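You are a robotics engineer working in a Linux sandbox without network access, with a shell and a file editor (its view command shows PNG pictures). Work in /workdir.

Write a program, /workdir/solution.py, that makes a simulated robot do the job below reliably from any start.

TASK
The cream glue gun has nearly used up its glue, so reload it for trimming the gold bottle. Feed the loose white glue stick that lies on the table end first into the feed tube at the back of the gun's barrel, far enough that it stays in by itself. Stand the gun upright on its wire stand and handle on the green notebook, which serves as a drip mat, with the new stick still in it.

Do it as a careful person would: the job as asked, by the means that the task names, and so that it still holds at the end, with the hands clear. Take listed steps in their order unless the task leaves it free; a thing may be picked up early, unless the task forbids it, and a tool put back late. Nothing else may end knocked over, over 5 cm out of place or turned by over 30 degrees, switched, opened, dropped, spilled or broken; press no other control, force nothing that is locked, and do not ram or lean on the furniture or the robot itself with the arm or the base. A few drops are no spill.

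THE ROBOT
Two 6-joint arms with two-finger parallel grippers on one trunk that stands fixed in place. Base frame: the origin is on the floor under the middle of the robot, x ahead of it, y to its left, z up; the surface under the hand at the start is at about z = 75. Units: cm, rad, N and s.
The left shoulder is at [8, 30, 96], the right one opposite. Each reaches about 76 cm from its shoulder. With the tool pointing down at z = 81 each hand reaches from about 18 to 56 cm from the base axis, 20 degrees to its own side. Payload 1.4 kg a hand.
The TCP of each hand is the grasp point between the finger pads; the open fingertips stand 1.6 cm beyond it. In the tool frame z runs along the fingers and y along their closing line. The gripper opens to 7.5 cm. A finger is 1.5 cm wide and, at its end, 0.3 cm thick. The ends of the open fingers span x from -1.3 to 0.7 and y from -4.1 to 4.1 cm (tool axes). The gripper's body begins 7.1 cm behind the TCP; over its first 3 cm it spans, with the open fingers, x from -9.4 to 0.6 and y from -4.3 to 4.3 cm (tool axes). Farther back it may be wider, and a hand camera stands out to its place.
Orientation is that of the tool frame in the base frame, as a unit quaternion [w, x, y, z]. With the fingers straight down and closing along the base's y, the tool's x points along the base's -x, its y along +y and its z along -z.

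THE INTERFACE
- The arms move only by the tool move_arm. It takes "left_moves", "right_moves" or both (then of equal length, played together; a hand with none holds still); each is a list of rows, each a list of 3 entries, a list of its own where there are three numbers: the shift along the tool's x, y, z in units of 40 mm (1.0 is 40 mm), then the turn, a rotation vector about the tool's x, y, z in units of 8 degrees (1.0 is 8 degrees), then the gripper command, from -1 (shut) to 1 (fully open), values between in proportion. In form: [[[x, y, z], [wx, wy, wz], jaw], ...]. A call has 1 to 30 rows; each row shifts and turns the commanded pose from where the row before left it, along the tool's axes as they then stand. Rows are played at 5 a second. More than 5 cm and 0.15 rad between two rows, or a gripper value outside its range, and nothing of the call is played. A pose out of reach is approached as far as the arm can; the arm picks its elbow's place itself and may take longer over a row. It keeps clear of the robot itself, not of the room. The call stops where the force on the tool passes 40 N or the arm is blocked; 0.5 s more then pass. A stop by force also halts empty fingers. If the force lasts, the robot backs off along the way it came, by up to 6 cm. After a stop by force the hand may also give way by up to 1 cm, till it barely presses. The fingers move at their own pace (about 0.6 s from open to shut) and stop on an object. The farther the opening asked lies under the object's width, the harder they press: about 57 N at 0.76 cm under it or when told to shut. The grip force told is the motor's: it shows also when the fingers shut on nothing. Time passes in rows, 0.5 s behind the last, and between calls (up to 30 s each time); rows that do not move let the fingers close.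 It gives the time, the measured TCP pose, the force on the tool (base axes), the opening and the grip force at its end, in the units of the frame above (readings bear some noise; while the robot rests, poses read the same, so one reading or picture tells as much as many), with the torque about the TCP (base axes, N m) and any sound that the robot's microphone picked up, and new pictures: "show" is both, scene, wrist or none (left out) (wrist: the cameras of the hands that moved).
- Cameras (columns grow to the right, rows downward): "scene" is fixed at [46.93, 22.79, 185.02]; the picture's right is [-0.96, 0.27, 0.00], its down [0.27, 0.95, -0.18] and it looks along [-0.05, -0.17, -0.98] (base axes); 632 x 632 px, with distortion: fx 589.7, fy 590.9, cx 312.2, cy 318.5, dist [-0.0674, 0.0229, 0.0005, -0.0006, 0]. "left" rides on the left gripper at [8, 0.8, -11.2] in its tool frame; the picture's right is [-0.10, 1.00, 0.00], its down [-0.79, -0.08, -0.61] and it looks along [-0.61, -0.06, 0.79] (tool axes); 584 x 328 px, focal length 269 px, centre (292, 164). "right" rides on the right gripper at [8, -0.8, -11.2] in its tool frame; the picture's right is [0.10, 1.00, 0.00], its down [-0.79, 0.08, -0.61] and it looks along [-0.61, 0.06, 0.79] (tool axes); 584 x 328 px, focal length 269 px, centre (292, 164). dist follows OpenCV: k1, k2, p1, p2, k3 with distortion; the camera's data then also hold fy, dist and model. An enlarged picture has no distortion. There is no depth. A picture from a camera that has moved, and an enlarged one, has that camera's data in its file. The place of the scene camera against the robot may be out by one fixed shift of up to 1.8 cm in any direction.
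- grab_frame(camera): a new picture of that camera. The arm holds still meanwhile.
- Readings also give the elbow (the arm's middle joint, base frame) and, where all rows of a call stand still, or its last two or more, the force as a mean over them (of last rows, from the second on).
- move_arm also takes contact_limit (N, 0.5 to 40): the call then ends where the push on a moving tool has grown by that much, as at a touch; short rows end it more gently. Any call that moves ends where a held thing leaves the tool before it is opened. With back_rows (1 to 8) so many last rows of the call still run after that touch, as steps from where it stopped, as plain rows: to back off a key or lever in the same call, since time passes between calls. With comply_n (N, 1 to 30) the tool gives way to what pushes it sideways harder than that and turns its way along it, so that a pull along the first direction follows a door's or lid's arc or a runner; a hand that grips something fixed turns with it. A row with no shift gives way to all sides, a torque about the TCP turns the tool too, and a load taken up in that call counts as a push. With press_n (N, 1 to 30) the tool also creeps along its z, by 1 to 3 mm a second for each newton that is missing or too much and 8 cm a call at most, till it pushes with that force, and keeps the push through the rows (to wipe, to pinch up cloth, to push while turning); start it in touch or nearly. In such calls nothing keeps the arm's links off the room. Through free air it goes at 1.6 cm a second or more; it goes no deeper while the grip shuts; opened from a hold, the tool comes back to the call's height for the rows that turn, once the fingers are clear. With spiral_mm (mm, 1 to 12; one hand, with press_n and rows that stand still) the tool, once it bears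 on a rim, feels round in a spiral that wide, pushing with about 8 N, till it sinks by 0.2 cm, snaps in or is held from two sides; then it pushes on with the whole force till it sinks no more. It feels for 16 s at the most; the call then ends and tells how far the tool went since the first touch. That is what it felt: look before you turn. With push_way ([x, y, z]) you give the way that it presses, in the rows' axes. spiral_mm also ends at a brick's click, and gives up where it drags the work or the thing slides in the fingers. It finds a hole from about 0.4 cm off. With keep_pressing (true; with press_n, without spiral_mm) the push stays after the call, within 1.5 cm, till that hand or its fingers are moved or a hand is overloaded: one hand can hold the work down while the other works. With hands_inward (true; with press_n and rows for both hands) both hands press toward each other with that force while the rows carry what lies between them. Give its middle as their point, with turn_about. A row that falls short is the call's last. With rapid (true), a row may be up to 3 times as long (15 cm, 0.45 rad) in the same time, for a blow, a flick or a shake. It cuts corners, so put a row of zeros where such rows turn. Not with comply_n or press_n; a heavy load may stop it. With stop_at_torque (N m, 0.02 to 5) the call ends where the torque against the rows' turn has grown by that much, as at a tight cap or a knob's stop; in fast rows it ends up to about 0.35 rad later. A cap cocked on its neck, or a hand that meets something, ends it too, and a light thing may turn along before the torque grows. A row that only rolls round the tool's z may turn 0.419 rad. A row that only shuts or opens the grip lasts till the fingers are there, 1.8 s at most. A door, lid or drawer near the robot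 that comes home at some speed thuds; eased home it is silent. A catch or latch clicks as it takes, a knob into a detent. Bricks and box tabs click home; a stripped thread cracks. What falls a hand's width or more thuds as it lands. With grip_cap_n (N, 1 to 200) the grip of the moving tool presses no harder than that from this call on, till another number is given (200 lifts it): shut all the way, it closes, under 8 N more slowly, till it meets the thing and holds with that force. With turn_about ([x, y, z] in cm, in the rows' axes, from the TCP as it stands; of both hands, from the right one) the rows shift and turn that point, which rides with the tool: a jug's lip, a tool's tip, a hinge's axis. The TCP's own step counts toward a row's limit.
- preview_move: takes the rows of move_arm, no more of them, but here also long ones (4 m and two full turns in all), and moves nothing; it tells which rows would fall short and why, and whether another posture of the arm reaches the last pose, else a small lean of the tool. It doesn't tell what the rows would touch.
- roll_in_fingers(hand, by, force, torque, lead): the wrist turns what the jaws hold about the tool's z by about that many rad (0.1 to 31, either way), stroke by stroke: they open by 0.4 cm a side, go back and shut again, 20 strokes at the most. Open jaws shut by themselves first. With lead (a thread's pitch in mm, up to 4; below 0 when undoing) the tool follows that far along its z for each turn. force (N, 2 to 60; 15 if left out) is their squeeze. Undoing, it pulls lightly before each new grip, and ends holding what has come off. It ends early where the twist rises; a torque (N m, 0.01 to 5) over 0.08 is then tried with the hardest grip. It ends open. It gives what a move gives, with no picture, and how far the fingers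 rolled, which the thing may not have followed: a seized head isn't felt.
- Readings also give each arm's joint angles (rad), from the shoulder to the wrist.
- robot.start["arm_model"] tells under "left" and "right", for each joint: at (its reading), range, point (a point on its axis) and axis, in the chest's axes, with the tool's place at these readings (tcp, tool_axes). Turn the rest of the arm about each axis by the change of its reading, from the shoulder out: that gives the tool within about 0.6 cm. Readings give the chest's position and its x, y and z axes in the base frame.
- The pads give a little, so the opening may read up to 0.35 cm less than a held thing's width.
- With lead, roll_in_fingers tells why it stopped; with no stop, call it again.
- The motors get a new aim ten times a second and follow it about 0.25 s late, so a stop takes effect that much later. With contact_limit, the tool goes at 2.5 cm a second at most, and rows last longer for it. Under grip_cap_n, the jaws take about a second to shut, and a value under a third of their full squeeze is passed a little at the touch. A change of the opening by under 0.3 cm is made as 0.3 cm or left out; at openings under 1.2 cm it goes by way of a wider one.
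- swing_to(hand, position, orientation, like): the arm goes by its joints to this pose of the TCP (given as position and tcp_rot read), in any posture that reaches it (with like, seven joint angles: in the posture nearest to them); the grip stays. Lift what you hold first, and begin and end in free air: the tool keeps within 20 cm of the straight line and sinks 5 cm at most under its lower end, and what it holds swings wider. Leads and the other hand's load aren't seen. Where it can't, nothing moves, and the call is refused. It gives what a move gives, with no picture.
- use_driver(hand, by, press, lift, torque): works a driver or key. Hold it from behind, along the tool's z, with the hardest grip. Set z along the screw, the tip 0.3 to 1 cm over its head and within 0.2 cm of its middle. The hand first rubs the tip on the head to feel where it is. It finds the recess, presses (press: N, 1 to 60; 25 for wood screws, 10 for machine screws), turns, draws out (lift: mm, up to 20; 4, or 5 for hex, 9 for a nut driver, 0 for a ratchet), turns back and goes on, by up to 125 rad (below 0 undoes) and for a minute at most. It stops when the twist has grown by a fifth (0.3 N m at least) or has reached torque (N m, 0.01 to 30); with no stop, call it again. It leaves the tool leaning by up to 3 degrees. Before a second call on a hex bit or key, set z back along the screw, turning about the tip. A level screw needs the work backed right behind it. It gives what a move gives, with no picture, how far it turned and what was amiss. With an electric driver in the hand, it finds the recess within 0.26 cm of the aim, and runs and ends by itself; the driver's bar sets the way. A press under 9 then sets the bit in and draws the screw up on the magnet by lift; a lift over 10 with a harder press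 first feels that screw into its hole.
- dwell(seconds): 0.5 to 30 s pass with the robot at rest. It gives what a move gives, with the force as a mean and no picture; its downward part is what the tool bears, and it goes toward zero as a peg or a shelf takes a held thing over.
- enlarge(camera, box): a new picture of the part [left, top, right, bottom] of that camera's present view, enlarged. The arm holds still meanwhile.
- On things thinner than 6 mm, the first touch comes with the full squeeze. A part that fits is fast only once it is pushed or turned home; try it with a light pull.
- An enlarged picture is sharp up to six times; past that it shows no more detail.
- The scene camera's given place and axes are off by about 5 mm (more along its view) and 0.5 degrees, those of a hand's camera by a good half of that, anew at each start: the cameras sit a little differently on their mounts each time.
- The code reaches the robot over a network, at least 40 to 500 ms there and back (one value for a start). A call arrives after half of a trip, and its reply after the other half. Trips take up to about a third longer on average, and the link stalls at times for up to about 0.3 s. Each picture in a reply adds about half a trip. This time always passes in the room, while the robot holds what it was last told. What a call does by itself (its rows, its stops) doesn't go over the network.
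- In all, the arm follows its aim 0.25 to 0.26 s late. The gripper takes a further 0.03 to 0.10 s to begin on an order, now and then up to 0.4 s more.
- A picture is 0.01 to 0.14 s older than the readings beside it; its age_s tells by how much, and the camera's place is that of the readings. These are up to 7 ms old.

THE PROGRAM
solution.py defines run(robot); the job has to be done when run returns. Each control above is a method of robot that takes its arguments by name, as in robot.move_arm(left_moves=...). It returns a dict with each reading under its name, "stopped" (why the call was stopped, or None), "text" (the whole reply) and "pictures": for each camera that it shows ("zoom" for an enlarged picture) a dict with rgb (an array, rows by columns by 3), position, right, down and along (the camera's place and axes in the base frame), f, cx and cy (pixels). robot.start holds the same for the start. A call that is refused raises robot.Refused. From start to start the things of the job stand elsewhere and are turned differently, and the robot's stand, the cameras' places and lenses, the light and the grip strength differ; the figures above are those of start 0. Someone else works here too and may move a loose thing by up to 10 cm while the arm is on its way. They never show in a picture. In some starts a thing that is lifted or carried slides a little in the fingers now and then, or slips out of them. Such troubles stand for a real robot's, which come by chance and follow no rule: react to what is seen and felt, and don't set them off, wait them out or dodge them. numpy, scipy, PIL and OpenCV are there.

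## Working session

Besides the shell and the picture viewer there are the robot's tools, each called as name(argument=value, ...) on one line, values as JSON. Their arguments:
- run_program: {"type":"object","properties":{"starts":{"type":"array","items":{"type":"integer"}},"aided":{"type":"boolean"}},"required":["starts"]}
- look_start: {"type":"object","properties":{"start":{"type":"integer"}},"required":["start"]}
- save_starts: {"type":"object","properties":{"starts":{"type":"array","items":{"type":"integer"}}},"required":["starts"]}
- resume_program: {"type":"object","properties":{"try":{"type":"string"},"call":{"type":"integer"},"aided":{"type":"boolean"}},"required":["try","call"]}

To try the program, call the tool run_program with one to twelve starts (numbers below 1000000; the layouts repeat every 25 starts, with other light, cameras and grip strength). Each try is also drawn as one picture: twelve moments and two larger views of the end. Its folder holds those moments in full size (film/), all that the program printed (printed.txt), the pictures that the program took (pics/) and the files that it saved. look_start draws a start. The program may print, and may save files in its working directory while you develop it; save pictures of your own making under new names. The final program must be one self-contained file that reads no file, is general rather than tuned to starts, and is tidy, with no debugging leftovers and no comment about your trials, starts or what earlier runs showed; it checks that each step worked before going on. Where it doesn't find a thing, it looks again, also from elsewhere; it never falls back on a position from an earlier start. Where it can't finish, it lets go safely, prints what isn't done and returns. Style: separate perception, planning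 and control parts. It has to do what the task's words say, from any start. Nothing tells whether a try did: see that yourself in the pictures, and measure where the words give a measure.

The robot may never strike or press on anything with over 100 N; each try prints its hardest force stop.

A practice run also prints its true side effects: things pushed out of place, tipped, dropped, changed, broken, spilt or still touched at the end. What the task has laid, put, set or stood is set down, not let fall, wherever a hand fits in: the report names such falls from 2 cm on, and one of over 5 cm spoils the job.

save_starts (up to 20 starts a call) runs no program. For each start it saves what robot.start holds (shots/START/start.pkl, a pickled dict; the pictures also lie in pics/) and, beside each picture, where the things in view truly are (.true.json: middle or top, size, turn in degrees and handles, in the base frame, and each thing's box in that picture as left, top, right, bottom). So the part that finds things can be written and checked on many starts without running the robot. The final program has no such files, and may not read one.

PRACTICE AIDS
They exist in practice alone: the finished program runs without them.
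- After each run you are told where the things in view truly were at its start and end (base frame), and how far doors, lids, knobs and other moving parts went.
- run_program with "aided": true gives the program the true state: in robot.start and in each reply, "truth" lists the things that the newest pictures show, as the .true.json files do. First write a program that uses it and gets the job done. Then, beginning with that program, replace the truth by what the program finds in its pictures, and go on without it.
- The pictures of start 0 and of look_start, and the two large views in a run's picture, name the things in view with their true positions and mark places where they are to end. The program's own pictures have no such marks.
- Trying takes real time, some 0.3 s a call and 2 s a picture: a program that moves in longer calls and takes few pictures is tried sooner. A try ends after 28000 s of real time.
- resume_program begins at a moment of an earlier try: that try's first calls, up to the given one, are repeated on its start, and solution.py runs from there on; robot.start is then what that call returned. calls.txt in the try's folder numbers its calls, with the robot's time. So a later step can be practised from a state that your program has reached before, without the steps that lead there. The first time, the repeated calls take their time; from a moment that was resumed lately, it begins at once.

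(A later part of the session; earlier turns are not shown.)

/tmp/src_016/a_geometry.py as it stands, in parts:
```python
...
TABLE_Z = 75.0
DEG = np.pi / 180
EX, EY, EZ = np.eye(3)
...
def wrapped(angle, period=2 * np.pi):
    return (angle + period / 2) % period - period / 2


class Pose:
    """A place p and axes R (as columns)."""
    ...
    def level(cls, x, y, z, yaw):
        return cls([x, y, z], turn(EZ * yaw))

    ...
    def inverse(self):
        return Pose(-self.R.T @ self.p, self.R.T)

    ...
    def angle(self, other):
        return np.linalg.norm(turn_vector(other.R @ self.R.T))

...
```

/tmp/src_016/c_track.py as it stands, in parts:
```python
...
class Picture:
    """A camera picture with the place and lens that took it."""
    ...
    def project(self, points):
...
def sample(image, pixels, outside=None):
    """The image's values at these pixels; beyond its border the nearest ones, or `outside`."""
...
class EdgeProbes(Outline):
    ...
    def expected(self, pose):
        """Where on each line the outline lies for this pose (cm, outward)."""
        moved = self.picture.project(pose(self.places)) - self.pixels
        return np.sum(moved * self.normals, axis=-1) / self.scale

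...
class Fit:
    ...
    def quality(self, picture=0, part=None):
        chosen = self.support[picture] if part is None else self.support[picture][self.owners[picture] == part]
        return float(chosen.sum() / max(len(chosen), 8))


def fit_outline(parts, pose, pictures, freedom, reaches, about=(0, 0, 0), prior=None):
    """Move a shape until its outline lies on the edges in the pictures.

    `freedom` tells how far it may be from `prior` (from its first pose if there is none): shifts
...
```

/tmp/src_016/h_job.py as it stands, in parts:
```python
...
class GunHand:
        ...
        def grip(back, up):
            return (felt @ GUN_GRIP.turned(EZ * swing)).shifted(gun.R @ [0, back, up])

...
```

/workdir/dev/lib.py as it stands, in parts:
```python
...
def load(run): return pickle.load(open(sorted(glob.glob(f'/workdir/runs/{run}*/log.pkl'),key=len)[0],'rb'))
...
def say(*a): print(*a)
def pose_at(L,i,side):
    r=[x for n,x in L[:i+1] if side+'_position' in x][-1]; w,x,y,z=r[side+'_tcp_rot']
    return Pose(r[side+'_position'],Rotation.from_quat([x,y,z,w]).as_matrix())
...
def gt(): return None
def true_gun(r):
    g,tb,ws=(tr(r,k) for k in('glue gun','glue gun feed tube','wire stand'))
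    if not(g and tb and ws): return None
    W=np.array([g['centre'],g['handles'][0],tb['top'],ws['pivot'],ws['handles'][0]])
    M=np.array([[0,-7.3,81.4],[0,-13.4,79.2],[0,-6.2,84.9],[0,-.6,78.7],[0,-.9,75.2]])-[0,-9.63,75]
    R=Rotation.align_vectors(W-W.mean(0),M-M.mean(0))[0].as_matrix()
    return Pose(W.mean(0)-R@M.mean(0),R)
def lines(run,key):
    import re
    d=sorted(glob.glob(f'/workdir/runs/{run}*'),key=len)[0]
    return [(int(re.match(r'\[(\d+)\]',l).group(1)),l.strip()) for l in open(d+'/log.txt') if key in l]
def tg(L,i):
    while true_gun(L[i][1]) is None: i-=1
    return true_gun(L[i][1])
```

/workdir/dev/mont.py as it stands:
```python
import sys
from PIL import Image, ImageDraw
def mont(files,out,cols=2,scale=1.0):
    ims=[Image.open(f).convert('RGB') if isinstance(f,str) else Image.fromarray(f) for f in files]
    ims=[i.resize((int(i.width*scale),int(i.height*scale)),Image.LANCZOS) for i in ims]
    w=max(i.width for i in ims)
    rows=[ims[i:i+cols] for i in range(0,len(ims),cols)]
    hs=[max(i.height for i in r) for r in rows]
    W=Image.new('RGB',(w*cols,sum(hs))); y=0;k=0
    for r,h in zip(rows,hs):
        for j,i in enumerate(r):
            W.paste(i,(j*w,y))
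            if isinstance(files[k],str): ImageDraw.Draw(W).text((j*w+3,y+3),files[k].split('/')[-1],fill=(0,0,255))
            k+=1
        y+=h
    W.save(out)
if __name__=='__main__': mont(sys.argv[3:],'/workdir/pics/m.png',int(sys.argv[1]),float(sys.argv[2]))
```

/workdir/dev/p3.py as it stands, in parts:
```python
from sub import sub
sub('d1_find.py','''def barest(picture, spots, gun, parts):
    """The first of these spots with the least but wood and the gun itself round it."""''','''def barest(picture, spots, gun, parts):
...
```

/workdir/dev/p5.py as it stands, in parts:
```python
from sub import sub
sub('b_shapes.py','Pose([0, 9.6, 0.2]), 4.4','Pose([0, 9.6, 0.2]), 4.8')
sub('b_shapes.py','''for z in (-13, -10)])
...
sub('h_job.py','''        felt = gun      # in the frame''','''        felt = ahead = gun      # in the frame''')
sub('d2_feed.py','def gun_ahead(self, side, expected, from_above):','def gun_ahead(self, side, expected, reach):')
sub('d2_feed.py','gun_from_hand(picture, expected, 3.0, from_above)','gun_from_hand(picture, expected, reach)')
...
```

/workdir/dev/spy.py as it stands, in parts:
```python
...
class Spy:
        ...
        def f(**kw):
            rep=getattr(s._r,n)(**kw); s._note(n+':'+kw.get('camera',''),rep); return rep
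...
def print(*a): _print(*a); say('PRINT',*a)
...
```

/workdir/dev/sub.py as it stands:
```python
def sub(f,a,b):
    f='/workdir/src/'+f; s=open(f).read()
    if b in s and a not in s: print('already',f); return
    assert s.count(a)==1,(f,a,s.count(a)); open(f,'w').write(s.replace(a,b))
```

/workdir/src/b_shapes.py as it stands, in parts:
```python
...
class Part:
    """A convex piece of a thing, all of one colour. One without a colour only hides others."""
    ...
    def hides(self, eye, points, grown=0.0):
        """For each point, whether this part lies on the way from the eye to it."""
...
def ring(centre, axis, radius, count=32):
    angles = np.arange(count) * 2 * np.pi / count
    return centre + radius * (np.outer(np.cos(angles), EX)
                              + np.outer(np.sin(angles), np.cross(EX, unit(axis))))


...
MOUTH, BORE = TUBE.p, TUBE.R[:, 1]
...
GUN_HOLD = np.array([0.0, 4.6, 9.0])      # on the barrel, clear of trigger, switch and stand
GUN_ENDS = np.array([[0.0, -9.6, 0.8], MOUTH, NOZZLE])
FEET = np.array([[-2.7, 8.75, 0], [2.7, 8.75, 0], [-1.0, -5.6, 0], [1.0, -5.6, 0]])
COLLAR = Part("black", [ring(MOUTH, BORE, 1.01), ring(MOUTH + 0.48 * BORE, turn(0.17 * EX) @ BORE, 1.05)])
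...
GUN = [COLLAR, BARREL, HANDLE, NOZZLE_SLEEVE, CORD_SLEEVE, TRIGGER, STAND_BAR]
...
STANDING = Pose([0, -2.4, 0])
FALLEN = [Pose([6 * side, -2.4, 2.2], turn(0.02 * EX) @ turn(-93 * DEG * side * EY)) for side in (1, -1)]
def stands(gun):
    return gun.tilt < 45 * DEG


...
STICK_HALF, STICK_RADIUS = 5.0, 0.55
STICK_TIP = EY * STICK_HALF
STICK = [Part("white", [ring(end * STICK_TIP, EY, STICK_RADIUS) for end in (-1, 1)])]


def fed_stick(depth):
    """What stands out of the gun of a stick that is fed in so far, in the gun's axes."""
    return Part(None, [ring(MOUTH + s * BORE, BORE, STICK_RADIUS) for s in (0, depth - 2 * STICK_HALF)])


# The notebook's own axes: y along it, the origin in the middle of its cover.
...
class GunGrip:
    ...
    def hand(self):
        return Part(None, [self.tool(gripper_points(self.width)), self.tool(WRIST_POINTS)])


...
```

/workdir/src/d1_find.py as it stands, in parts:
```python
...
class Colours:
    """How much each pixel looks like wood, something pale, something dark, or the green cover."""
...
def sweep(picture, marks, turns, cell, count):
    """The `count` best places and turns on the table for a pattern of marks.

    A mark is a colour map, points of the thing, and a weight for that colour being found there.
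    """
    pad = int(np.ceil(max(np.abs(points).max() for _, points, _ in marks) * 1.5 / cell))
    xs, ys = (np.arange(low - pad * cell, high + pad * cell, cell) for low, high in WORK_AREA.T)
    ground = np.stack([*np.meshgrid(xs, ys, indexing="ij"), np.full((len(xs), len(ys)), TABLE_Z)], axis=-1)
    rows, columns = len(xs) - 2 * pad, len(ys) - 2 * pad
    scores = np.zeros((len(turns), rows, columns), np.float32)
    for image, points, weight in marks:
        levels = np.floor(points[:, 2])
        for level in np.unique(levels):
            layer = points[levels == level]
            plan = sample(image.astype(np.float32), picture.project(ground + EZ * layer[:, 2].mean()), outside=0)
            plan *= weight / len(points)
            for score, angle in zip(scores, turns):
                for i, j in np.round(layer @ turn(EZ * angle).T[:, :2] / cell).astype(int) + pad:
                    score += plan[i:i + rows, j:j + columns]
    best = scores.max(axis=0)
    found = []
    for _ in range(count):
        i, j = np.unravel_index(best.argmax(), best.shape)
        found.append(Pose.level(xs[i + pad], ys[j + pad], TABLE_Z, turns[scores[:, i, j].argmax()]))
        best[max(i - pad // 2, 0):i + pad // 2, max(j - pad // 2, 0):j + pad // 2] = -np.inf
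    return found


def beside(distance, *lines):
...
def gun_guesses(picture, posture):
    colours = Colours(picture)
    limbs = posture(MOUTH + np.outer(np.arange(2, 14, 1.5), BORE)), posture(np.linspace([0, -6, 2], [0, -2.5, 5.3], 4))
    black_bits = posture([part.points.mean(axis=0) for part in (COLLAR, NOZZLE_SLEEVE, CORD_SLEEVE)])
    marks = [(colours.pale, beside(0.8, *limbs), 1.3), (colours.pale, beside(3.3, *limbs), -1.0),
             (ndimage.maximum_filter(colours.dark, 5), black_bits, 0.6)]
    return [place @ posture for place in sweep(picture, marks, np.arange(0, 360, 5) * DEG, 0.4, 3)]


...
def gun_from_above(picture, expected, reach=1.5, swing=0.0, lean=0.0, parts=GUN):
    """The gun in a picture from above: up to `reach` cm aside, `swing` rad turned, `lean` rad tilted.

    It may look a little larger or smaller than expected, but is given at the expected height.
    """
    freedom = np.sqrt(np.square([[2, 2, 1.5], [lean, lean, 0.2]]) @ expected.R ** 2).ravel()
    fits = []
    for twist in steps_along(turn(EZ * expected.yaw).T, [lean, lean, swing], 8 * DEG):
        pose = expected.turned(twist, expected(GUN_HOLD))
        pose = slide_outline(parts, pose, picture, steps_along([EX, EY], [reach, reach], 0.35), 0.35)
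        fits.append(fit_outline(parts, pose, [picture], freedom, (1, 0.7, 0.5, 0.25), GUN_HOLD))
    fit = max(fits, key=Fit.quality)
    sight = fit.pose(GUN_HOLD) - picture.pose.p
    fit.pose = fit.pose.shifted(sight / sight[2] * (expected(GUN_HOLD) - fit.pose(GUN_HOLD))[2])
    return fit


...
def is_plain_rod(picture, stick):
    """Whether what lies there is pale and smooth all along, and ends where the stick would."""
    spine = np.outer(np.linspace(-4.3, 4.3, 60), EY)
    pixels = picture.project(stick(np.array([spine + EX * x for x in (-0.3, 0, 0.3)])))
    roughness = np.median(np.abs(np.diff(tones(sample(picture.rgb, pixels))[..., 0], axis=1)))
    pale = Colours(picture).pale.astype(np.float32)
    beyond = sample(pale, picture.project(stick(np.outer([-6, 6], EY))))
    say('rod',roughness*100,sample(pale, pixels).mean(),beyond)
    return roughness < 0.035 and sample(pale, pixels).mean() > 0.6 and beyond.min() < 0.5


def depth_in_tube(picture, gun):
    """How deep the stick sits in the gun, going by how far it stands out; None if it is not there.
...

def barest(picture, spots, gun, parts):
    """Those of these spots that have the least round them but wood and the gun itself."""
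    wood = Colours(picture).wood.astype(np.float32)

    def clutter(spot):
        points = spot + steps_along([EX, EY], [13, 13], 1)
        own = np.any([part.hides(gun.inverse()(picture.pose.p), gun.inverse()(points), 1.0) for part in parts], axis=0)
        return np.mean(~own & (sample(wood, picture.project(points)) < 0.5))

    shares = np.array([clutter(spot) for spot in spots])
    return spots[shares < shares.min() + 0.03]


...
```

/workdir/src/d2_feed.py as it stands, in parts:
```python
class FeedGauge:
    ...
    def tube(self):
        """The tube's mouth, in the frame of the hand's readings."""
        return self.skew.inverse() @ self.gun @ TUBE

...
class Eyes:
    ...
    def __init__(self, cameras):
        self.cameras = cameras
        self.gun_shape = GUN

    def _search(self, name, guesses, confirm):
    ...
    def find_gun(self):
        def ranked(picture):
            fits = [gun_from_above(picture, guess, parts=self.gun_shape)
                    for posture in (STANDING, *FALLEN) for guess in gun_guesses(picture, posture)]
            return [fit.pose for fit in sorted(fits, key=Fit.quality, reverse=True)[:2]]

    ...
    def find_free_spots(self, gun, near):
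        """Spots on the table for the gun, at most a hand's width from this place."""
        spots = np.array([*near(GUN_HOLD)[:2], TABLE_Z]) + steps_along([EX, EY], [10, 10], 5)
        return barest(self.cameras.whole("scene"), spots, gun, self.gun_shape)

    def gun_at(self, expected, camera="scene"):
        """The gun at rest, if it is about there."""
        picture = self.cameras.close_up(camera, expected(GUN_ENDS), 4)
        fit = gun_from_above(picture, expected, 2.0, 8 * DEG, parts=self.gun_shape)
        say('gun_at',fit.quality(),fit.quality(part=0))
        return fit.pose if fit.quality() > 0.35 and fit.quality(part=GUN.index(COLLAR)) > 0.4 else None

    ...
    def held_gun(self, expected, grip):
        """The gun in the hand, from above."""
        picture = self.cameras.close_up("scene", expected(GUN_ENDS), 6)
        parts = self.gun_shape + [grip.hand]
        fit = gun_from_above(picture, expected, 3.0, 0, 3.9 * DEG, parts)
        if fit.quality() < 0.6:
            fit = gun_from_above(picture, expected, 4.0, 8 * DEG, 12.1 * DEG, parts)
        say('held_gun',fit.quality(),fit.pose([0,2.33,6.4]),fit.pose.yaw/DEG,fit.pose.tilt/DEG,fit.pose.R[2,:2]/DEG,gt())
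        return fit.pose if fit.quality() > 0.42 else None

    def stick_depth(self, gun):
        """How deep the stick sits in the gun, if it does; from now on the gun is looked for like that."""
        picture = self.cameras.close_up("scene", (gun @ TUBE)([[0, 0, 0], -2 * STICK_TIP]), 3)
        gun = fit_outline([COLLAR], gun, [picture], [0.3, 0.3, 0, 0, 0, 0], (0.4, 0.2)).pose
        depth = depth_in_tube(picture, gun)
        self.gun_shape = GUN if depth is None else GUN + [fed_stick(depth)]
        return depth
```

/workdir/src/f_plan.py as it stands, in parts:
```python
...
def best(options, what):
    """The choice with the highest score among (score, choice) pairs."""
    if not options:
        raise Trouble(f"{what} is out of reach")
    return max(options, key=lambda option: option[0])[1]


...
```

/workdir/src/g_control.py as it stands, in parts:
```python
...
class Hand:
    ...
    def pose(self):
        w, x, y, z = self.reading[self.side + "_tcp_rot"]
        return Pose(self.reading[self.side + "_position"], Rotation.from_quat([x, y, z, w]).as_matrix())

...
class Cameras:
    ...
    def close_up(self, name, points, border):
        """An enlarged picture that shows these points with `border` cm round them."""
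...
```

View /workdir/pics/m.png

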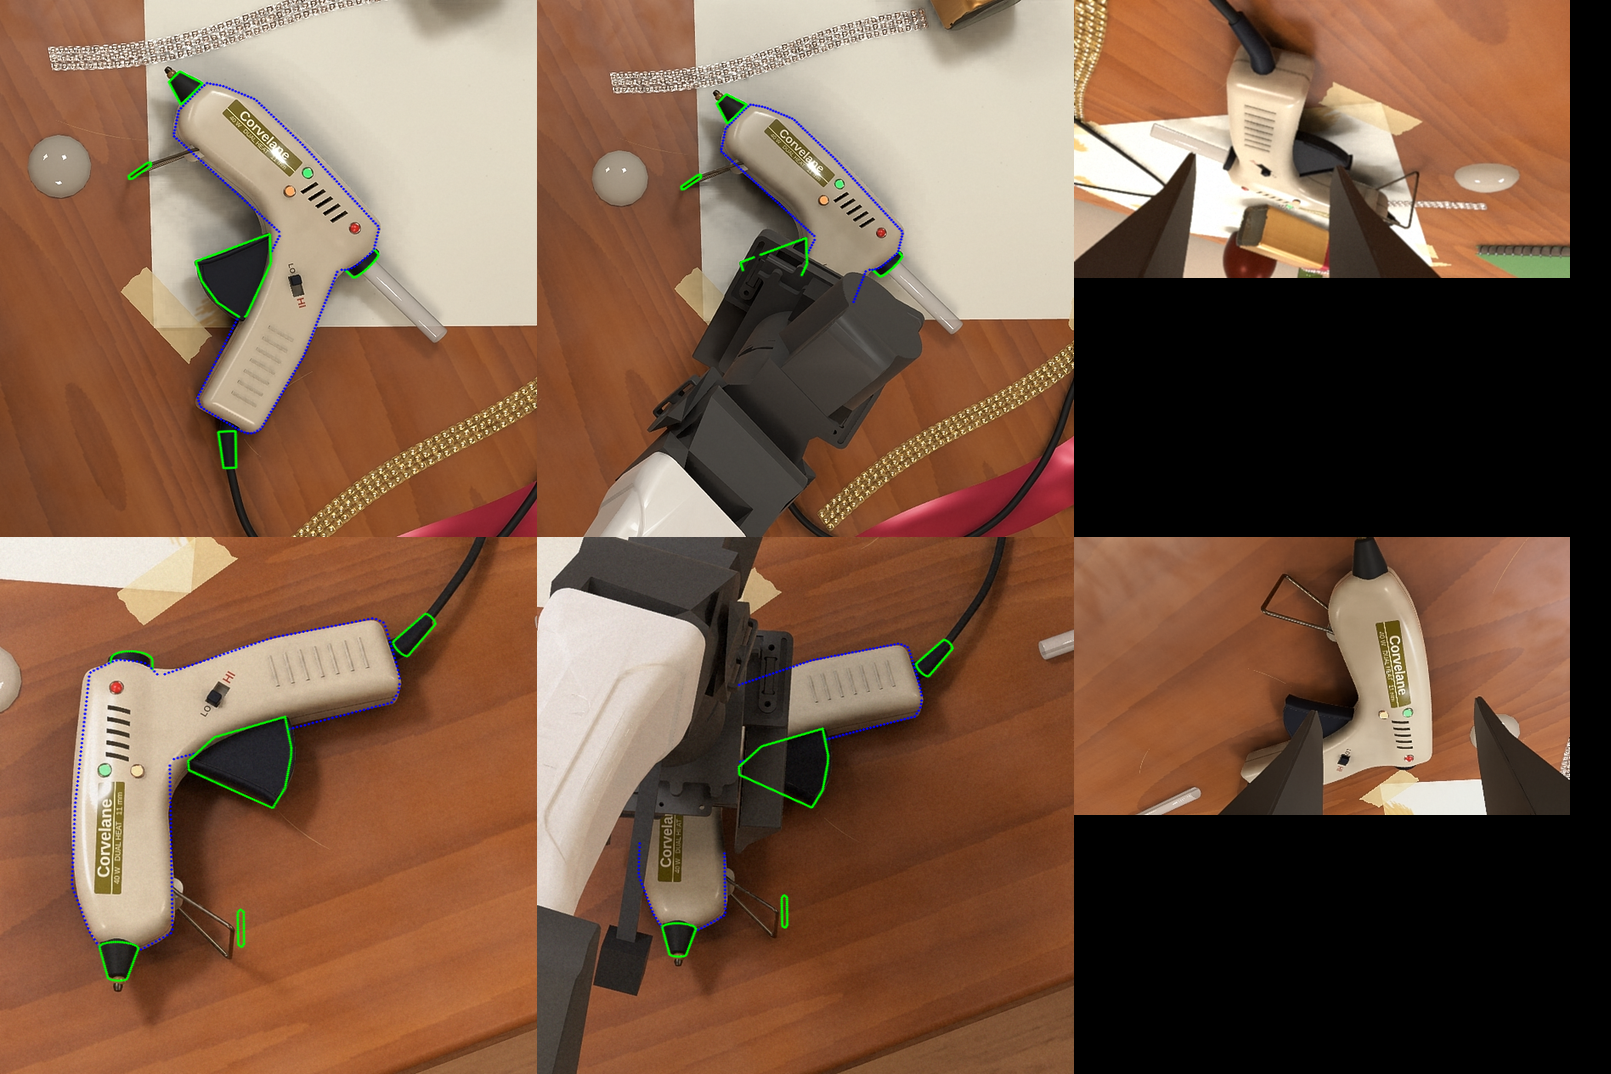

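```bash
cd /workdir/dev; grep -v "gauge\|dab\|push\|rod" ../runs/018_start52/log.txt | cut -c1-170 | sed -n 17,85p
```

```text
[73] held_gun 0.46 [51.66 -7.75 81.54] -1.89 1.19 [-1.05 -0.56] ([52.2, -7.5, 81.4], -1.0, 1)
[74] stick_depth 1.0 4.0 3.97
[77] book_at 0.36 [44.84 26.92 76.3 ] 113.93 0.99
[78] lifted 3.49 3.49 ([51.6, -6.7, 86.7], 1.0, 6)
[78] stand [48.03 26.69 76.3 ] 85.93 2.26 0.76
[78] FAULT carry_to
[83] PRINT Trouble: the glue gun has slipped out of the fingers.
[89] gun_at 0.66 0.95
[90] stick_depth 1.0 4.05 4.07
[92] book_at 0.5 [44.9  27.06 76.3 ] 115.01 0.99
[93] gun_at 0.66 0.96
[93] final -0.4 -2.89
[95] TEXT left hand out of reach, approached as far as the arm can: row 3 (row 3: the arm would meet the robot's body; short by 1.7 cm and 0.0 rad)
[96] TEXT left hand out of reach, approached as far as the arm can: row 1 (row 1: the arm would meet the robot's body; short by 0.8 cm and 0.0 rad)
[97] TEXT left hand out of reach, approached as far as the arm can: row 1 (row 1: the arm would meet the robot's body; short by 0.7 cm and 0.0 rad)
[98] TEXT left hand out of reach, approached as far as the arm can: row 1 (row 1: the arm would meet the robot's body; short by 0.7 cm and 0.0 rad)
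[99] TEXT left hand out of reach, approached as far as the arm can: row 1 (row 1: the arm would meet the robot's body; short by 0.8 cm and 0.0 rad)
[100] gun_ahead 0.44 [0.68 0.95 0.77] [ 2.29 -0.21 -1.75]
[101] TEXT left hand out of reach, approached as far as the arm can: row 1 (row 1: the arm would meet the robot's body; short by 1.8 cm and 0.0 rad)
[102] TEXT left hand out of reach, approached as far as the arm can: row 1 (row 1: the arm would meet the robot's body; short by 1.1 cm and 0.0 rad)
[103] TEXT left hand out of reach, approached as far as the arm can: row 1 (row 1: the arm would meet the robot's body; short by 1.0 cm and 0.0 rad)
[104] TEXT left hand out of reach, approached as far as the arm can: row 1 (row 1: the arm would meet the robot's body; short by 1.0 cm and 0.0 rad)
[105] TEXT left hand out of reach, approached as far as the arm can: row 1 (row 1: the arm would meet the robot's body; short by 0.9 cm and 0.0 rad)
[106] gun_ahead 0.45 [-0.   -0.03  0.03] [ 0.56 -0.51  0.08]
[107] TEXT left hand out of reach, approached as far as the arm can: row 1 (row 1: the arm would meet the robot's body; short by 1.3 cm and 0.0 rad)
[108] TEXT left hand out of reach, approached as far as the arm can: row 1 (row 1: the arm would meet the robot's body; short by 0.9 cm and 0.0 rad)
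[109] TEXT left hand out of reach, approached as far as the arm can: row 1 (row 1: the arm would meet the robot's body; short by 1.0 cm and 0.0 rad)
[110] TEXT left hand out of reach, approached as far as the arm can: row 1 (row 1: the arm would meet the robot's body; short by 0.9 cm and 0.0 rad)
[112] held_gun 0.6 [41.98 26.83 82.7 ] 64.63 0.11 [-0.06 -0.09] ([42.5, 26.9, 82.7], 65.0, 0)
[114] gripped 3.49
[115] held_gun 0.63 [42.14 27.05 82.72] 64.54 2.2 [-2.2   0.02] ([42.6, 27.1, 82.8], 65.0, 2)
[117] book_at 0.5 [44.83 27.02 76.3 ] 114.75 0.99
[118] lifted 3.49 3.49 ([41.3, 26.9, 89.4], 65.0, 6)
[118] stand [48.03 26.84 76.3 ] 86.75 2.26 0.76
[122] held_gun 0.62 [43.99 26.89 89.5 ] 85.59 6.7 [2.05 6.36] ([44.7, 27.2, 88.9], 86.0, 7)
[124] held_gun 0.68 [45.66 26.87 85.98] 86.62 0.97 [0.41 0.87] ([46.3, 27.2, 85.4], 87.0, 1)
[125] book_at 0.42 [44.84 26.92 76.3 ] 113.95 0.99
[126] lower [-0.05 -0.06  2.57] [1.74 3.76 1.61] ([46.4, 27.2, 84.7], 87.0, 0)
[127] lower [0.11 0.11 1.79] [-0.96  3.62  6.88] ([46.5, 27.4, 84.0], 87.0, 0)
[128] lower [0.07 0.02 1.08] [-2.33  3.23  7.56] ([46.5, 27.3, 83.3], 87.0, 0)
[129] lower [0.08 0.05 0.56] [-1.33  3.5   6.63] ([46.5, 27.4, 82.8], 87.0, 0)
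[130] lower [0.35 0.05 0.57] [0.72 2.7  4.24] ([46.9, 27.3, 82.9], 87.0, 2)
[131] lower [ 0.72 -0.02  0.43] [0.28 3.08 3.02] ([47.2, 27.3, 82.7], 87.0, 0)
[132] lower [ 1.13 -0.08  0.38] [-0.04  3.81  3.08] ([47.6, 27.3, 82.7], 87.0, 0)
[133] lower [ 1.45 -0.05  0.31] [0.66 2.69 2.26] ([48.0, 27.3, 82.7], 87.0, 0)
[134] lower [ 1.74 -0.11  0.27] [1.85 3.69 0.71] ([48.3, 27.2, 82.7], 86.0, 0)
[135] lower [ 2.06 -0.09  0.25] [ 2.35  3.25 -0.53] ([48.6, 27.2, 82.7], 86.0, 0)
[136] lower [ 2.46 -0.13  0.18] [ 0.93  3.21 -0.19] ([49.1, 27.2, 82.7], 86.0, 0)
[137] lower [ 2.84 -0.16  0.09] [-0.57  2.32 -0.08] ([49.5, 27.1, 82.6], 86.0, 1)
[138] TEXT heard: click
[138] lower [ 2.83 -0.19 -0.77] [0.66 2.46 4.08] ([49.7, 27.1, 82.0], 86.0, 5)
[139] lower [ 0.52 -0.11 -0.69] [-4.09  1.24 10.51] ([47.3, 27.2, 82.0], 87.0, 5)
[140] lower [ 0.56 -0.11 -0.85] [2.52 0.65 0.93] ([47.4, 27.2, 82.0], 87.0, 5)
[141] lower [ 0.88 -0.15 -0.9 ] [ 3.61  1.09 -0.96] ([47.7, 27.2, 82.0], 87.0, 5)
[142] lower [ 1.15 -0.2  -0.94] [ 5.27  0.89 -1.29] ([48.0, 27.2, 82.0], 87.0, 5)
[143] lower [ 1.41 -0.17 -1.03] [ 6.34  1.09 -2.93] ([48.3, 27.2, 82.0], 86.0, 5)
[144] held_gun 0.62 [47.3 26.5 83.4] 86.11 5.04 [ 0.15 -5.03] ([48.3, 27.2, 82.0], 86.0, 5)
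[146] held_gun 0.61 [48.76 26.64 82.97] 86.63 5.05 [-0.34 -5.03] ([49.6, 27.2, 82.0], 87.0, 5)
[148] held_gun 0.6 [49.39 26.98 82.82] 88.06 3.11 [-0.25 -3.1 ] ([50.3, 27.6, 81.6], 88.0, 3)
[150] held_gun 0.6 [49.7  27.09 82.77] 88.71 1.82 [-0.16 -1.82] ([50.7, 27.8, 81.4], 89.0, 2)
[151] book_at 0.46 [44.76 27.09 76.3 ] 113.69 0.99
[153] book_at 0.45 [44.75 27.1  76.3 ] 113.57 0.99
[153] stand [47.94 26.85 76.3 ] 85.57 2.26 0.76
[157] held_gun 0.59 [43.97 25.91 89.96] 84.42 3.43 [-1.85 -2.89] ([45.1, 26.9, 88.1], 85.0, 3)
[160] held_gun 0.55 [45.67 27.05 86.18] 85.65 0.12 [-0.05  0.11] ([46.8, 28.0, 84.4], 86.0, 0)
[161] book_at 0.03 [45.27 27.06 76.3 ] 112.34 0.65
[163] book_at 0.56 [39.11 26.69 76.3 ] 110.74 0.99
[163] stand [41.23 29.1  76.3 ] 138.74 2.26 0.76
[167] held_gun 0.91 [39.27 25.63 90.06] 131.64 23.9 [ 6.25 22.35] ([39.7, 28.7, 89.0], 139.0, 6)
```

```bash
cd /workdir/dev; cat > t2.py <<'E'
from lib import *
import os,re
for d in sorted(glob.glob('/workdir/runs/01[5-9]_start*')):
    run=os.path.basename(d)
    if not os.path.exists(d+'/log.pkl'): continue
    L=load(run); ls=lines(run,'] lower'); groups=[]
    for i,l in ls:
        if groups and groups[-1][-1][0]==i-1: groups[-1].append((i,l))
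        else: groups.append([(i,l)])
    for g in groups:
        out=[]
        for i,l in g:
            dz=pose_at(L,i-1,'left').p[2]-pose_at(L,i,'left').p[2]
            try: G=tg(L,i); f=G(FEET)[:,2]-76.3
            except Exception: continue
            pz=float(re.findall(r'\[([^\[\]]*)\]',l)[2].split()[2])
            out.append(f'{dz:.2f}({f.min():.1f},{f.max():.1f};{pz:.0f})')
        print(run[1:3]+run[9:],' '.join(out[:12]))
E
python3 t2.py
```

```text
151 0.70(2.9,3.1;-0) 0.54(2.2,2.6;-2) 0.94(1.3,1.7;-1) 0.49(1.0,1.1;-1) 0.74(0.1,0.5;-1) 0.23(-0.0,0.2;-3) 0.07(0.0,0.2;-5)
1510 0.60(3.3,3.3;-2) 0.69(2.6,2.7;-3) 0.73(1.8,1.9;-1) 1.04(0.8,0.9;1) 0.56(0.2,0.3;-0) 0.25(-0.0,0.1;-2) 0.06(-0.0,0.1;-3)
1511 0.69(3.1,3.3;-1) 0.69(2.4,2.7;0) 1.13(1.2,1.6;1) 0.29(0.9,1.3;-1) 0.64(0.3,0.6;-1) 0.39(-0.0,0.2;-2) 0.15(-0.0,0.1;-2) 0.05(-0.0,0.1;-5)
1512 0.76(2.9,3.0;-0) 0.58(2.3,2.4;-1) 0.88(1.4,1.6;1) 0.66(0.8,0.9;1) 0.72(0.1,0.2;1) 0.16(-0.0,0.1;-1) 0.00(-0.0,0.1;-3)
153 0.66(3.0,3.0;-0) 0.62(2.4,2.5;1) 0.65(1.7,1.8;0) 0.73(1.0,1.1;0) 0.78(0.2,0.4;-1) 0.27(0.0,0.1;-3) 0.05(-0.0,0.1;-6)
158 0.74(2.8,3.0;-0) 0.75(2.0,2.3;-1) 0.70(1.4,1.4;-1) 0.67(0.7,0.8;-1) 0.66(0.1,0.2;-0) 0.18(0.0,0.0;-2) 0.06(-0.0,0.0;-4)
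159 0.60(2.5,2.7;-2) 0.97(1.4,1.8;-1) 0.39(1.3,1.4;-2) 0.63(0.6,0.8;-1) 0.58(-0.0,0.2;-1) 0.12(-0.0,0.1;-3) 0.00(0.0,0.1;-5)
1625 0.54(3.7,3.8;-1) 0.74(3.0,3.1;-1) 0.63(2.4,2.5;-1) 0.72(1.6,1.7;-1) 0.65(1.0,1.1;-1) 0.88(0.1,0.2;-0) 0.11(0.0,0.2;-3) -0.06(0.0,0.5;-5)
1626 0.71(2.8,3.0;1) 0.51(2.4,2.5;0) 0.62(1.7,1.9;0) 1.02(0.7,0.9;1) 0.46(0.3,0.5;1) 0.33(0.0,0.1;0) 0.03(-0.0,0.2;-3) 0.07(-0.0,0.2;-5)
1627 0.75(1.4,1.5;-2) 0.83(0.6,0.7;-2) 0.57(0.1,0.2;-5) -0.07(0.0,0.6;-3) -0.10(-0.0,0.9;-7)
1627 0.80(2.6,2.7;-3) 0.77(1.8,1.9;1) 0.64(1.2,1.3;1) 0.53(0.8,0.8;-8) 0.73(0.0,0.1;-4) -0.07(0.1,0.5;-5) -0.09(-0.0,1.0;-4)
1628 0.70(2.9,3.0;-0) 0.59(2.4,2.4;-1) 0.63(1.8,1.8;-0) 0.59(1.1,1.2;-1) 0.72(0.4,0.5;-1) 0.48(0.0,0.0;-2) 0.05(-0.0,0.0;-6) 0.02(0.0,0.0;-7)
1630 0.69(2.9,3.0;-1) 0.75(2.2,2.3;-0) 1.00(1.1,1.3;2) 0.41(0.8,0.9;1) 0.49(0.3,0.5;-1) 0.32(0.0,0.1;-3) 0.09(-0.0,0.0;-6) 0.04(-0.0,0.1;-8)
1631 0.77(2.9,3.0;-1) 0.55(2.4,2.5;-2) 0.82(1.5,1.6;-1) 0.73(0.8,0.9;-1) 0.82(-0.0,0.1;-1) 0.03(-0.0,0.2;-2) 0.06(-0.0,0.2;-4)
1632 0.31(3.3,3.3;-0) 0.77(2.4,2.6;-1) 0.78(1.6,1.8;1) 0.70(1.0,1.1;3) 0.75(0.3,0.3;3) 0.26(-0.0,0.2;3) -0.10(0.0,0.6;-2) -0.03(0.0,0.8;-5)
1633 0.26(3.2,3.3;-0) 0.21(3.0,3.1;-1) 0.70(2.3,2.4;-1) 0.80(1.4,1.6;0) 0.64(0.8,1.0;0) 0.67(0.2,0.3;-1) 0.17(0.0,0.1;-2) 0.06(-0.0,0.1;-4)
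1634 0.63(2.6,2.6;-1) 0.76(1.8,1.8;-1) 0.71(1.1,1.2;0) 0.82(0.2,0.4;1) 0.26(0.0,0.1;-2) -0.11(0.0,0.6;-3)
1635 0.70(3.3,3.4;-1) 0.64(2.6,2.7;-2) 0.74(1.9,2.0;-1) 0.72(0.9,1.4;-1) 0.70(0.2,0.7;-1) 0.31(-0.0,0.4;-3) 0.16(0.0,0.2;-3) 0.12(-0.0,0.1;-5)
1636 0.52(3.2,3.3;-1) 0.69(2.6,2.6;-1) 0.91(1.6,1.7;1) 0.59(1.0,1.2;0) 0.98(-0.0,0.1;-0) 0.08(0.0,0.1;-2) 0.07(-0.0,0.1;-4)
1729 0.58(-0.2,-0.1;0) 0.42(-0.7,-0.6;1) 0.69(-1.3,-1.2;3) 0.06(-1.3,-1.3;1) 0.10(-1.3,-1.3;-1) -0.03(-1.3,-1.1;-2) 0.05(-1.3,-1.1;-4)
1852 0.75(2.0,2.0;2) 0.78(1.2,1.3;7) 0.71(0.5,0.6;8) 0.52(0.0,0.1;7) -0.01(-0.0,0.4;4) 0.14(-0.0,0.1;3) 0.05(-0.0,0.0;3) 0.07(-0.0,0.1;2) 0.04(-0.0,0.1;1) 0.02(-0.1,0.1;-1) 0.07(-0.3,0.1;-0) 0.09(-0.4,0.1;-0)
1852 0.70(0.8,4.1;1) 0.60(0.2,3.6;1) 0.11(0.2,3.5;-1) 0.12(0.1,3.0;-3)
1852 0.39(1.7,3.9;3) 0.63(1.1,3.3;1) 1.02(0.1,2.2;4) 0.62(-0.5,1.6;4) 0.52(-0.9,1.1;3) 0.19(-0.9,0.9;-0) 0.27(-1.0,0.5;-2) 0.59(-1.1,-0.4;-2) 0.07(-1.0,-0.4;-0) 0.06(-1.0,-0.4;-8)
1853 0.00(-1.6,3.8;-9) 0.00(-1.6,3.8;-11) 0.00(-1.6,3.8;-12) 0.00(-1.6,3.8;-16) 0.00(-1.6,3.8;-20)
1853 0.79(1.6,7.0;1) 0.53(1.0,6.4;-1) 0.74(0.3,5.7;0) 0.78(-0.4,5.0;1) 0.45(-0.9,4.5;-0) 0.09(-0.9,4.4;-3) 0.07(-1.0,4.4;-5)
1853 0.76(0.7,0.8;-4) 0.43(0.4,0.5;-5) 0.87(-0.7,-0.5;-5) 0.59(-1.0,-1.0;-5) 0.29(-1.3,-1.3;-6) -0.02(-1.3,-1.2;-8)
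1853 0.78(3.2,3.3;-1) 0.62(2.6,2.7;-2) 0.72(1.9,2.0;-3) 0.68(1.2,1.3;-2) 0.73(0.5,0.6;-2) 0.51(0.0,0.1;-3) 0.04(-0.0,0.2;-5) 0.10(-0.0,0.0;-8)
1854 0.67(3.3,3.5;-1) 0.64(3.3,3.5;-1) 0.56(3.3,3.5;-1) 0.62(3.3,3.5;-1) 0.57(3.3,3.5;-1) 0.42(3.3,3.5;-1) 0.04(3.3,3.5;-4) 0.08(3.3,3.5;-5)
1858 0.50(2.8,2.9;2) 0.12(2.8,2.9;0) 0.76(1.9,2.1;0) 0.66(1.3,1.4;-0) 0.69(0.6,0.7;-1) 0.66(-0.0,0.1;-2) 0.03(-0.0,0.0;-3) 0.04(-0.0,0.0;-5)
1859 0.90(2.7,2.7;0) 0.59(2.1,2.2;-0) 0.80(1.3,1.4;0) 0.66(0.6,0.7;-0) 0.60(-0.0,0.1;-0) -0.02(-0.0,0.4;-2) 0.09(-0.0,0.4;-4)
```

```bash
cd /workdir; cp -r src bak/src_018; cd dev; cat > p6.py <<'E'
from sub import sub
# ---- perception
sub('c_track.py','''        return float(chosen.sum() / max(len(chosen), 8))
''','''        return float(chosen.sum() / max(len(chosen), 8))

    def evidence(self):
        """Grows with the length of outline that is borne out, so a pose gains nothing by being hidden."""
        return float(np.sum(self.support[0] - 0.25))
''')
sub('b_shapes.py','''STICK = [Part("white", [ring(end * STICK_TIP, EY, STICK_RADIUS) for end in (-1, 1)])]


def fed_stick(depth):
    """What stands out of the gun of a stick that is fed in so far, in the gun's axes."""
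    return Part(None, [ring(MOUTH + s * BORE, BORE, STICK_RADIUS) for s in (0, depth - 2 * STICK_HALF)])

''','''STICK = [Part("white", [ring(end * STICK_TIP, EY, STICK_RADIUS) for end in (-1, 1)])]

# The gun as it shows whether or not a stick stands out of its tube.
ANY_GUN = GUN + [Part(None, [ring(MOUTH - out * BORE, BORE, STICK_RADIUS) for out in (0, 6.5)])]
''')
sub('d1_find.py','''    best = scores.max(axis=0)
    found = []
    for _ in range(count):
        i, j = np.unravel_index(best.argmax(), best.shape)
        found.append(Pose.level(xs[i + pad], ys[j + pad], TABLE_Z, turns[scores[:, i, j].argmax()]))
        best[max(i - pad // 2, 0):i + pad // 2, max(j - pad // 2, 0):j + pad // 2] = -np.inf
    return found
''','''    found = []
    for _ in range(count):
        k, i, j = np.unravel_index(scores.argmax(), scores.shape)
        found.append(Pose.level(xs[i + pad], ys[j + pad], TABLE_Z, turns[k]))
        alike = np.abs(wrapped(np.arange(len(turns)) - k, len(turns))) < len(turns) / 4
        scores[alike, max(i - pad // 2, 0):i + pad // 2, max(j - pad // 2, 0):j + pad // 2] = -np.inf
    return found
''')
sub('d1_find.py','np.arange(0, 360, 5) * DEG, 0.4, 3)]','np.arange(0, 360, 5) * DEG, 0.4, 10)]')
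sub('d1_find.py','''    fit = max(fits, key=Fit.quality)
    sight''','''    fit = max(fits, key=Fit.evidence)
    sight''')
sub('d1_find.py','''    """Whether what lies there is pale and smooth all along, and ends where the stick would."""''','''    """Whether what lies there is pale and smooth all along, and no longer or wider than the stick."""''')
sub('d1_find.py','''    say('rod',roughness*100,sample(pale, pixels).mean(),beyond)
    return roughness < 0.035 and sample(pale, pixels).mean() > 0.6 and beyond.min() < 0.5
''','''    flanks = sample(pale, picture.project(stick(np.array([spine - 1.3 * EX, spine + 1.3 * EX])))).mean(axis=1)
    say('rod',roughness*100,sample(pale, pixels).mean(),beyond,flanks)
    return roughness < 0.035 and sample(pale, pixels).mean() > 0.6 and beyond.min() < 0.5 and flanks.max() < 0.65
''')
sub('d2_feed.py','''        self.cameras = cameras
        self.gun_shape = GUN
''','''        self.cameras = cameras
''')
sub('d2_feed.py','''            fits = [gun_from_above(picture, guess, parts=self.gun_shape)
''','''            fits = [gun_from_above(picture, guess, 2.0, parts=ANY_GUN)
''')
sub('d2_feed.py','spots, gun, self.gun_shape)','spots, gun)')
sub('d1_find.py','def barest(picture, spots, gun, parts):','def barest(picture, spots, gun):')
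sub('d1_find.py','''        own = np.any([part.hides(gun.inverse()(picture.pose.p), gun.inverse()(points), 1.0) for part in parts], axis=0)
''','''        own = np.any([part.hides(eye, gun.inverse()(points), 1.0) for part in ANY_GUN], axis=0)
''')
sub('d1_find.py','''    wood = Colours(picture).wood.astype(np.float32)

''','''    wood, eye = Colours(picture).wood.astype(np.float32), gun.inverse()(picture.pose.p)

''')
sub('d2_feed.py','8 * DEG, parts=self.gun_shape)','8 * DEG, parts=ANY_GUN)')
sub('d2_feed.py','''        """The gun in the hand, from above."""
        picture = self.cameras.close_up("scene", expected(GUN_ENDS), 6)
        parts = self.gun_shape + [grip.hand]
        fit = gun_from_above(picture, expected, 3.0, 0, 3.9 * DEG, parts)
        if fit.quality() < 0.6:
            fit = gun_from_above(picture, expected, 4.0, 8 * DEG, 12.1 * DEG, parts)
        say('held_gun',fit.quality(),fit.pose([0,2.33,6.4]),fit.pose.yaw/DEG,fit.pose.tilt/DEG,fit.pose.R[2,:2]/DEG,gt())
        return fit.pose if fit.quality() > 0.42 else None
''','''        """The gun in the hand. From above, its tilt shows well only while it is about upright."""
        picture = self.cameras.close_up("scene", expected(GUN_ENDS), 6)
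        parts, lean = ANY_GUN + [grip.hand], 12.1 * DEG * stands(expected)
        fit = gun_from_above(picture, expected, 3.0, 0, 0.32 * lean, parts)
        if fit.quality() < 0.6:
            fit = max(fit, gun_from_above(picture, expected, 4.0, 8 * DEG, lean, parts), key=Fit.evidence)
        say('held_gun',fit.quality(),fit.pose([0,2.33,6.4]),fit.pose.yaw/DEG,fit.pose.tilt/DEG,fit.pose.R[2,:2]/DEG,gt(),'ev',fit.evidence())
        return fit.pose if fit.quality() > 0.33 and fit.evidence() > 8 else None
''')
sub('d2_feed.py','''        """How deep the stick sits in the gun, if it does; from now on the gun is looked for like that."""''','''        """How deep the stick sits in the gun, if it does."""''')
sub('d2_feed.py','''        gun = fit_outline([COLLAR], gun, [picture], [0.3, 0.3, 0, 0, 0, 0], (0.4, 0.2)).pose
        depth = depth_in_tube(picture, gun)
        self.gun_shape = GUN if depth is None else GUN + [fed_stick(depth)]
        return depth
''','''        return depth_in_tube(picture, fit_outline([COLLAR], gun, [picture], [0.3, 0.3, 0, 0, 0, 0], (0.4, 0.2)).pose)
''')
E
python3 p6.py; export OMP_NUM_THREADS=1 OPENBLAS_NUM_THREADS=1; cat > t1.py <<'E'
from lib import *
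from multiprocessing import Pool
cv2.setNumThreads(1)
D=pickle.load(open('/workdir/ds.pkl','rb'))
def one(k):
    name,p,r,first=D[k]; pic=Picture(p); G=true_gun(r)
    if G is None: return name,None
    t=time.time()
    fits=[(k,gun_from_above(pic,g,2.0,parts=ANY_GUN)) for po in (STANDING,*FALLEN) for k,g in enumerate(gun_guesses(pic,po))]
    ok=lambda g:np.linalg.norm((g(GUN_HOLD)-G(GUN_HOLD))[:2])<3.5 and g.angle(G)<12*DEG
    good=max([(round(f.quality(),2),k) for k,f in fits if ok(f.pose)],default=(0,-1)); bad=max(round(f.quality(),2) for k,f in fits if not ok(f.pose))
    return name,(good,bad,round(time.time()-t,1))
with Pool(2) as P:
    R=P.map(one,range(len(D)))
R=[r for r in R if r[1]]
for n,o in sorted(R,key=lambda r:r[1][0][0]-r[1][1])[:12]: print(n,o)
print(np.bincount([o[0][1]+1 for n,o in R]))
E
time python3 t1.py
```

```text
012_start1:105 ((0.3, 2), 0.42, 3.2)
015_start1:106 ((0.49, 0), 0.42, 2.7)
018_start59:1 ((0.5, 0), 0.43, 3.0)
012_start1:1 ((0.49, 0), 0.41, 3.1)
015_start1:1 ((0.49, 0), 0.41, 2.7)
s1 ((0.49, 0), 0.4, 3.3)
018_start59:183 ((0.52, 0), 0.42, 2.9)
016_start34:1 ((0.6, 0), 0.46, 2.8)
s103 ((0.52, 0), 0.38, 3.0)
018_start50:1 ((0.55, 1), 0.4, 3.0)
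s3 ((0.49, 0), 0.33, 3.4)
012_start3:1 ((0.49, 0), 0.33, 3.0)
[  0 107   8   2   0   0   1]
real	2m57.886s
user	5m47.124s
sys	0m2.845s
```

```bash
cd /workdir/dev; export OMP_NUM_THREADS=1 OPENBLAS_NUM_THREADS=1; cat > t2.py <<'E'
from lib import *
D={d[0]:d for d in pickle.load(open('/workdir/ds.pkl','rb'))}
for n in ['015_start1:106','018_start59:1','016_start34:1','s103','018_start50:1','018_start55:158','018_start52:233']:
    pic=Picture(D[n][1]); G=true_gun(D[n][2]); print(n,G.p,G.yaw/DEG)
    fits=[gun_from_above(pic,g,2.0,parts=ANY_GUN) for po in (STANDING,*FALLEN) for k,g in enumerate(gun_guesses(pic,po))]
    for f in sorted(fits,key=Fit.quality,reverse=True)[:4]: print('  ',round(f.quality(),2),round(f.evidence()),len(f.support[0]),f.pose.p,round(f.pose.yaw/DEG),round(f.pose.tilt/DEG),[round(f.quality(part=k),2) for k in range(7)])
E
python3 t2.py
```

```text
015_start1:106 [57.49 35.54 76.31] 50.32777379673763
   0.49 53 223 [58.26 34.33 75.  ] 51 0 [0.6, 0.47, 0.5, 0.74, 0.58, 0.0, 0.06]
   0.42 19 118 [ 84.49 -60.15  77.16] -58 93 [0.18, 0.62, 0.26, 0.0, 0.0, 0.24, 0.0]
   0.3 7 148 [ 88.88 -55.19  77.23] 133 93 [0.23, 0.22, 0.5, 0.0, 0.0, 0.0, 0.0]
   0.3 10 229 [54.58 37.38 75.  ] -132 0 [0.0, 0.25, 0.5, 0.45, 0.27, 0.0, 0.03]
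018_start59:1 [62.   -9.63 75.  ] 0.0
   0.5 71 284 [ 61.88 -10.    75.  ] 0 0 [0.9, 0.38, 0.83, 0.59, 0.5, 0.26, 0.02]
   0.43 18 99 [ 72.84 -58.66  77.12] -54 93 [0.31, 0.61, 0.27, 0.0, 0.0, 0.0, 0.0]
   0.39 15 110 [ 75.42 -58.42  77.24] 64 93 [0.01, 0.53, 0.0, 0.28, 0.0, 0.0, 0.0]
   0.24 -2 285 [62.02 -4.69 75.  ] 174 0 [0.0, 0.56, 0.19, 0.13, 0.28, 0.01, 0.0]
016_start34:1 [62.   -9.63 75.  ] 0.0
   0.6 77 221 [ 62.66 -10.07  75.  ] -1 0 [0.67, 0.6, 0.89, 0.55, 0.51, 0.0, 0.02]
   0.46 46 225 [62.8  -4.81 75.  ] 178 0 [0.0, 0.62, 0.61, 0.34, 0.26, 0.0, 0.0]
   0.25 1 208 [ 69.28 -57.61  75.  ] 5 0 [0.03, 0.45, 0.12, 0.09, 0.25, 0.0, 0.01]
   0.19 -25 395 [ 80.04 -52.61  77.14] 35 93 [0.0, 0.51, 0.14, 0.17, 0.21, 0.01, 0.02]
s103 [52.   -9.63 75.  ] 0.0
   0.52 63 231 [52.7  -9.98 75.  ] 0 0 [0.82, 0.48, 0.76, 0.66, 0.56, 0.0, 0.04]
   0.38 29 229 [52.77 -4.74 75.  ] 177 0 [0.0, 0.58, 0.46, 0.27, 0.37, 0.0, 0.01]
   0.2 -6 107 [ 30.85 -59.37  77.29] -46 93 [0.12, 0.32, 0.0, 0.0, 0.0, 0.0, 0.0]
   0.18 -11 172 [ 66.96 -58.2   77.17] 64 93 [0.01, 0.22, 0.09, 0.3, 0.0, 0.0, 0.0]
018_start50:1 [57.   -9.63 75.  ] 0.0
   0.55 66 218 [56.97 -9.99 75.  ] 0 0 [0.35, 0.66, 0.85, 0.55, 0.52, 0.0, 0.02]
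   0.4 34 224 [57.02 -4.09 75.  ] 179 0 [0.0, 0.81, 0.43, 0.0, 0.03, 0.0, 0.03]
   0.29 8 196 [ 64.5  -56.64  75.  ] 8 0 [0.01, 0.44, 0.24, 0.32, 0.0, 0.0, 0.0]
   0.22 -7 216 [ 75.53 -54.3   75.  ] 28 0 [0.59, 0.2, 0.08, 0.22, 0.44, 0.0, 0.04]
018_start55:158 [53.48 -9.35 75.02] -1.9035531597268338
   0.54 86 297 [54.02 -9.39 75.  ] -2 0 [0.46, 0.64, 0.72, 0.64, 0.46, 0.58, 0.02]
   0.22 -9 310 [54.53 -4.02 75.  ] 169 0 [0.0, 0.46, 0.38, 0.06, 0.1, 0.01, 0.01]
   0.16 -28 317 [ 84.21 -46.45  75.  ] 111 0 [0.29, 0.35, 0.11, 0.0, 0.0, 0.0, 0.13]
   0.15 -38 395 [ 86.01 -37.03  77.22] 121 93 [0.0, 0.5, 0.06, 0.14, 0.1, 0.07, 0.01]
018_start52:233 [41.24 28.62 75.51] 141.1879708984853
   0.52 52 197 [41.06 29.26 75.  ] 142 0 [0.2, 0.73, 0.43, 0.71, 0.0, 0.0, 0.01]
   0.36 25 233 [38.75 26.43 75.  ] -40 0 [0.0, 0.34, 0.56, 0.17, 0.41, 0.0, 0.0]
   0.16 -33 378 [91.51 11.45 77.21] 139 93 [0.0, 0.49, 0.08, 0.29, 0.01, 0.0, 0.0]
   0.15 -36 372 [84.12 17.73 77.19] -87 93 [0.0, 0.44, 0.21, 0.0, 0.0, 0.0, 0.04]
```

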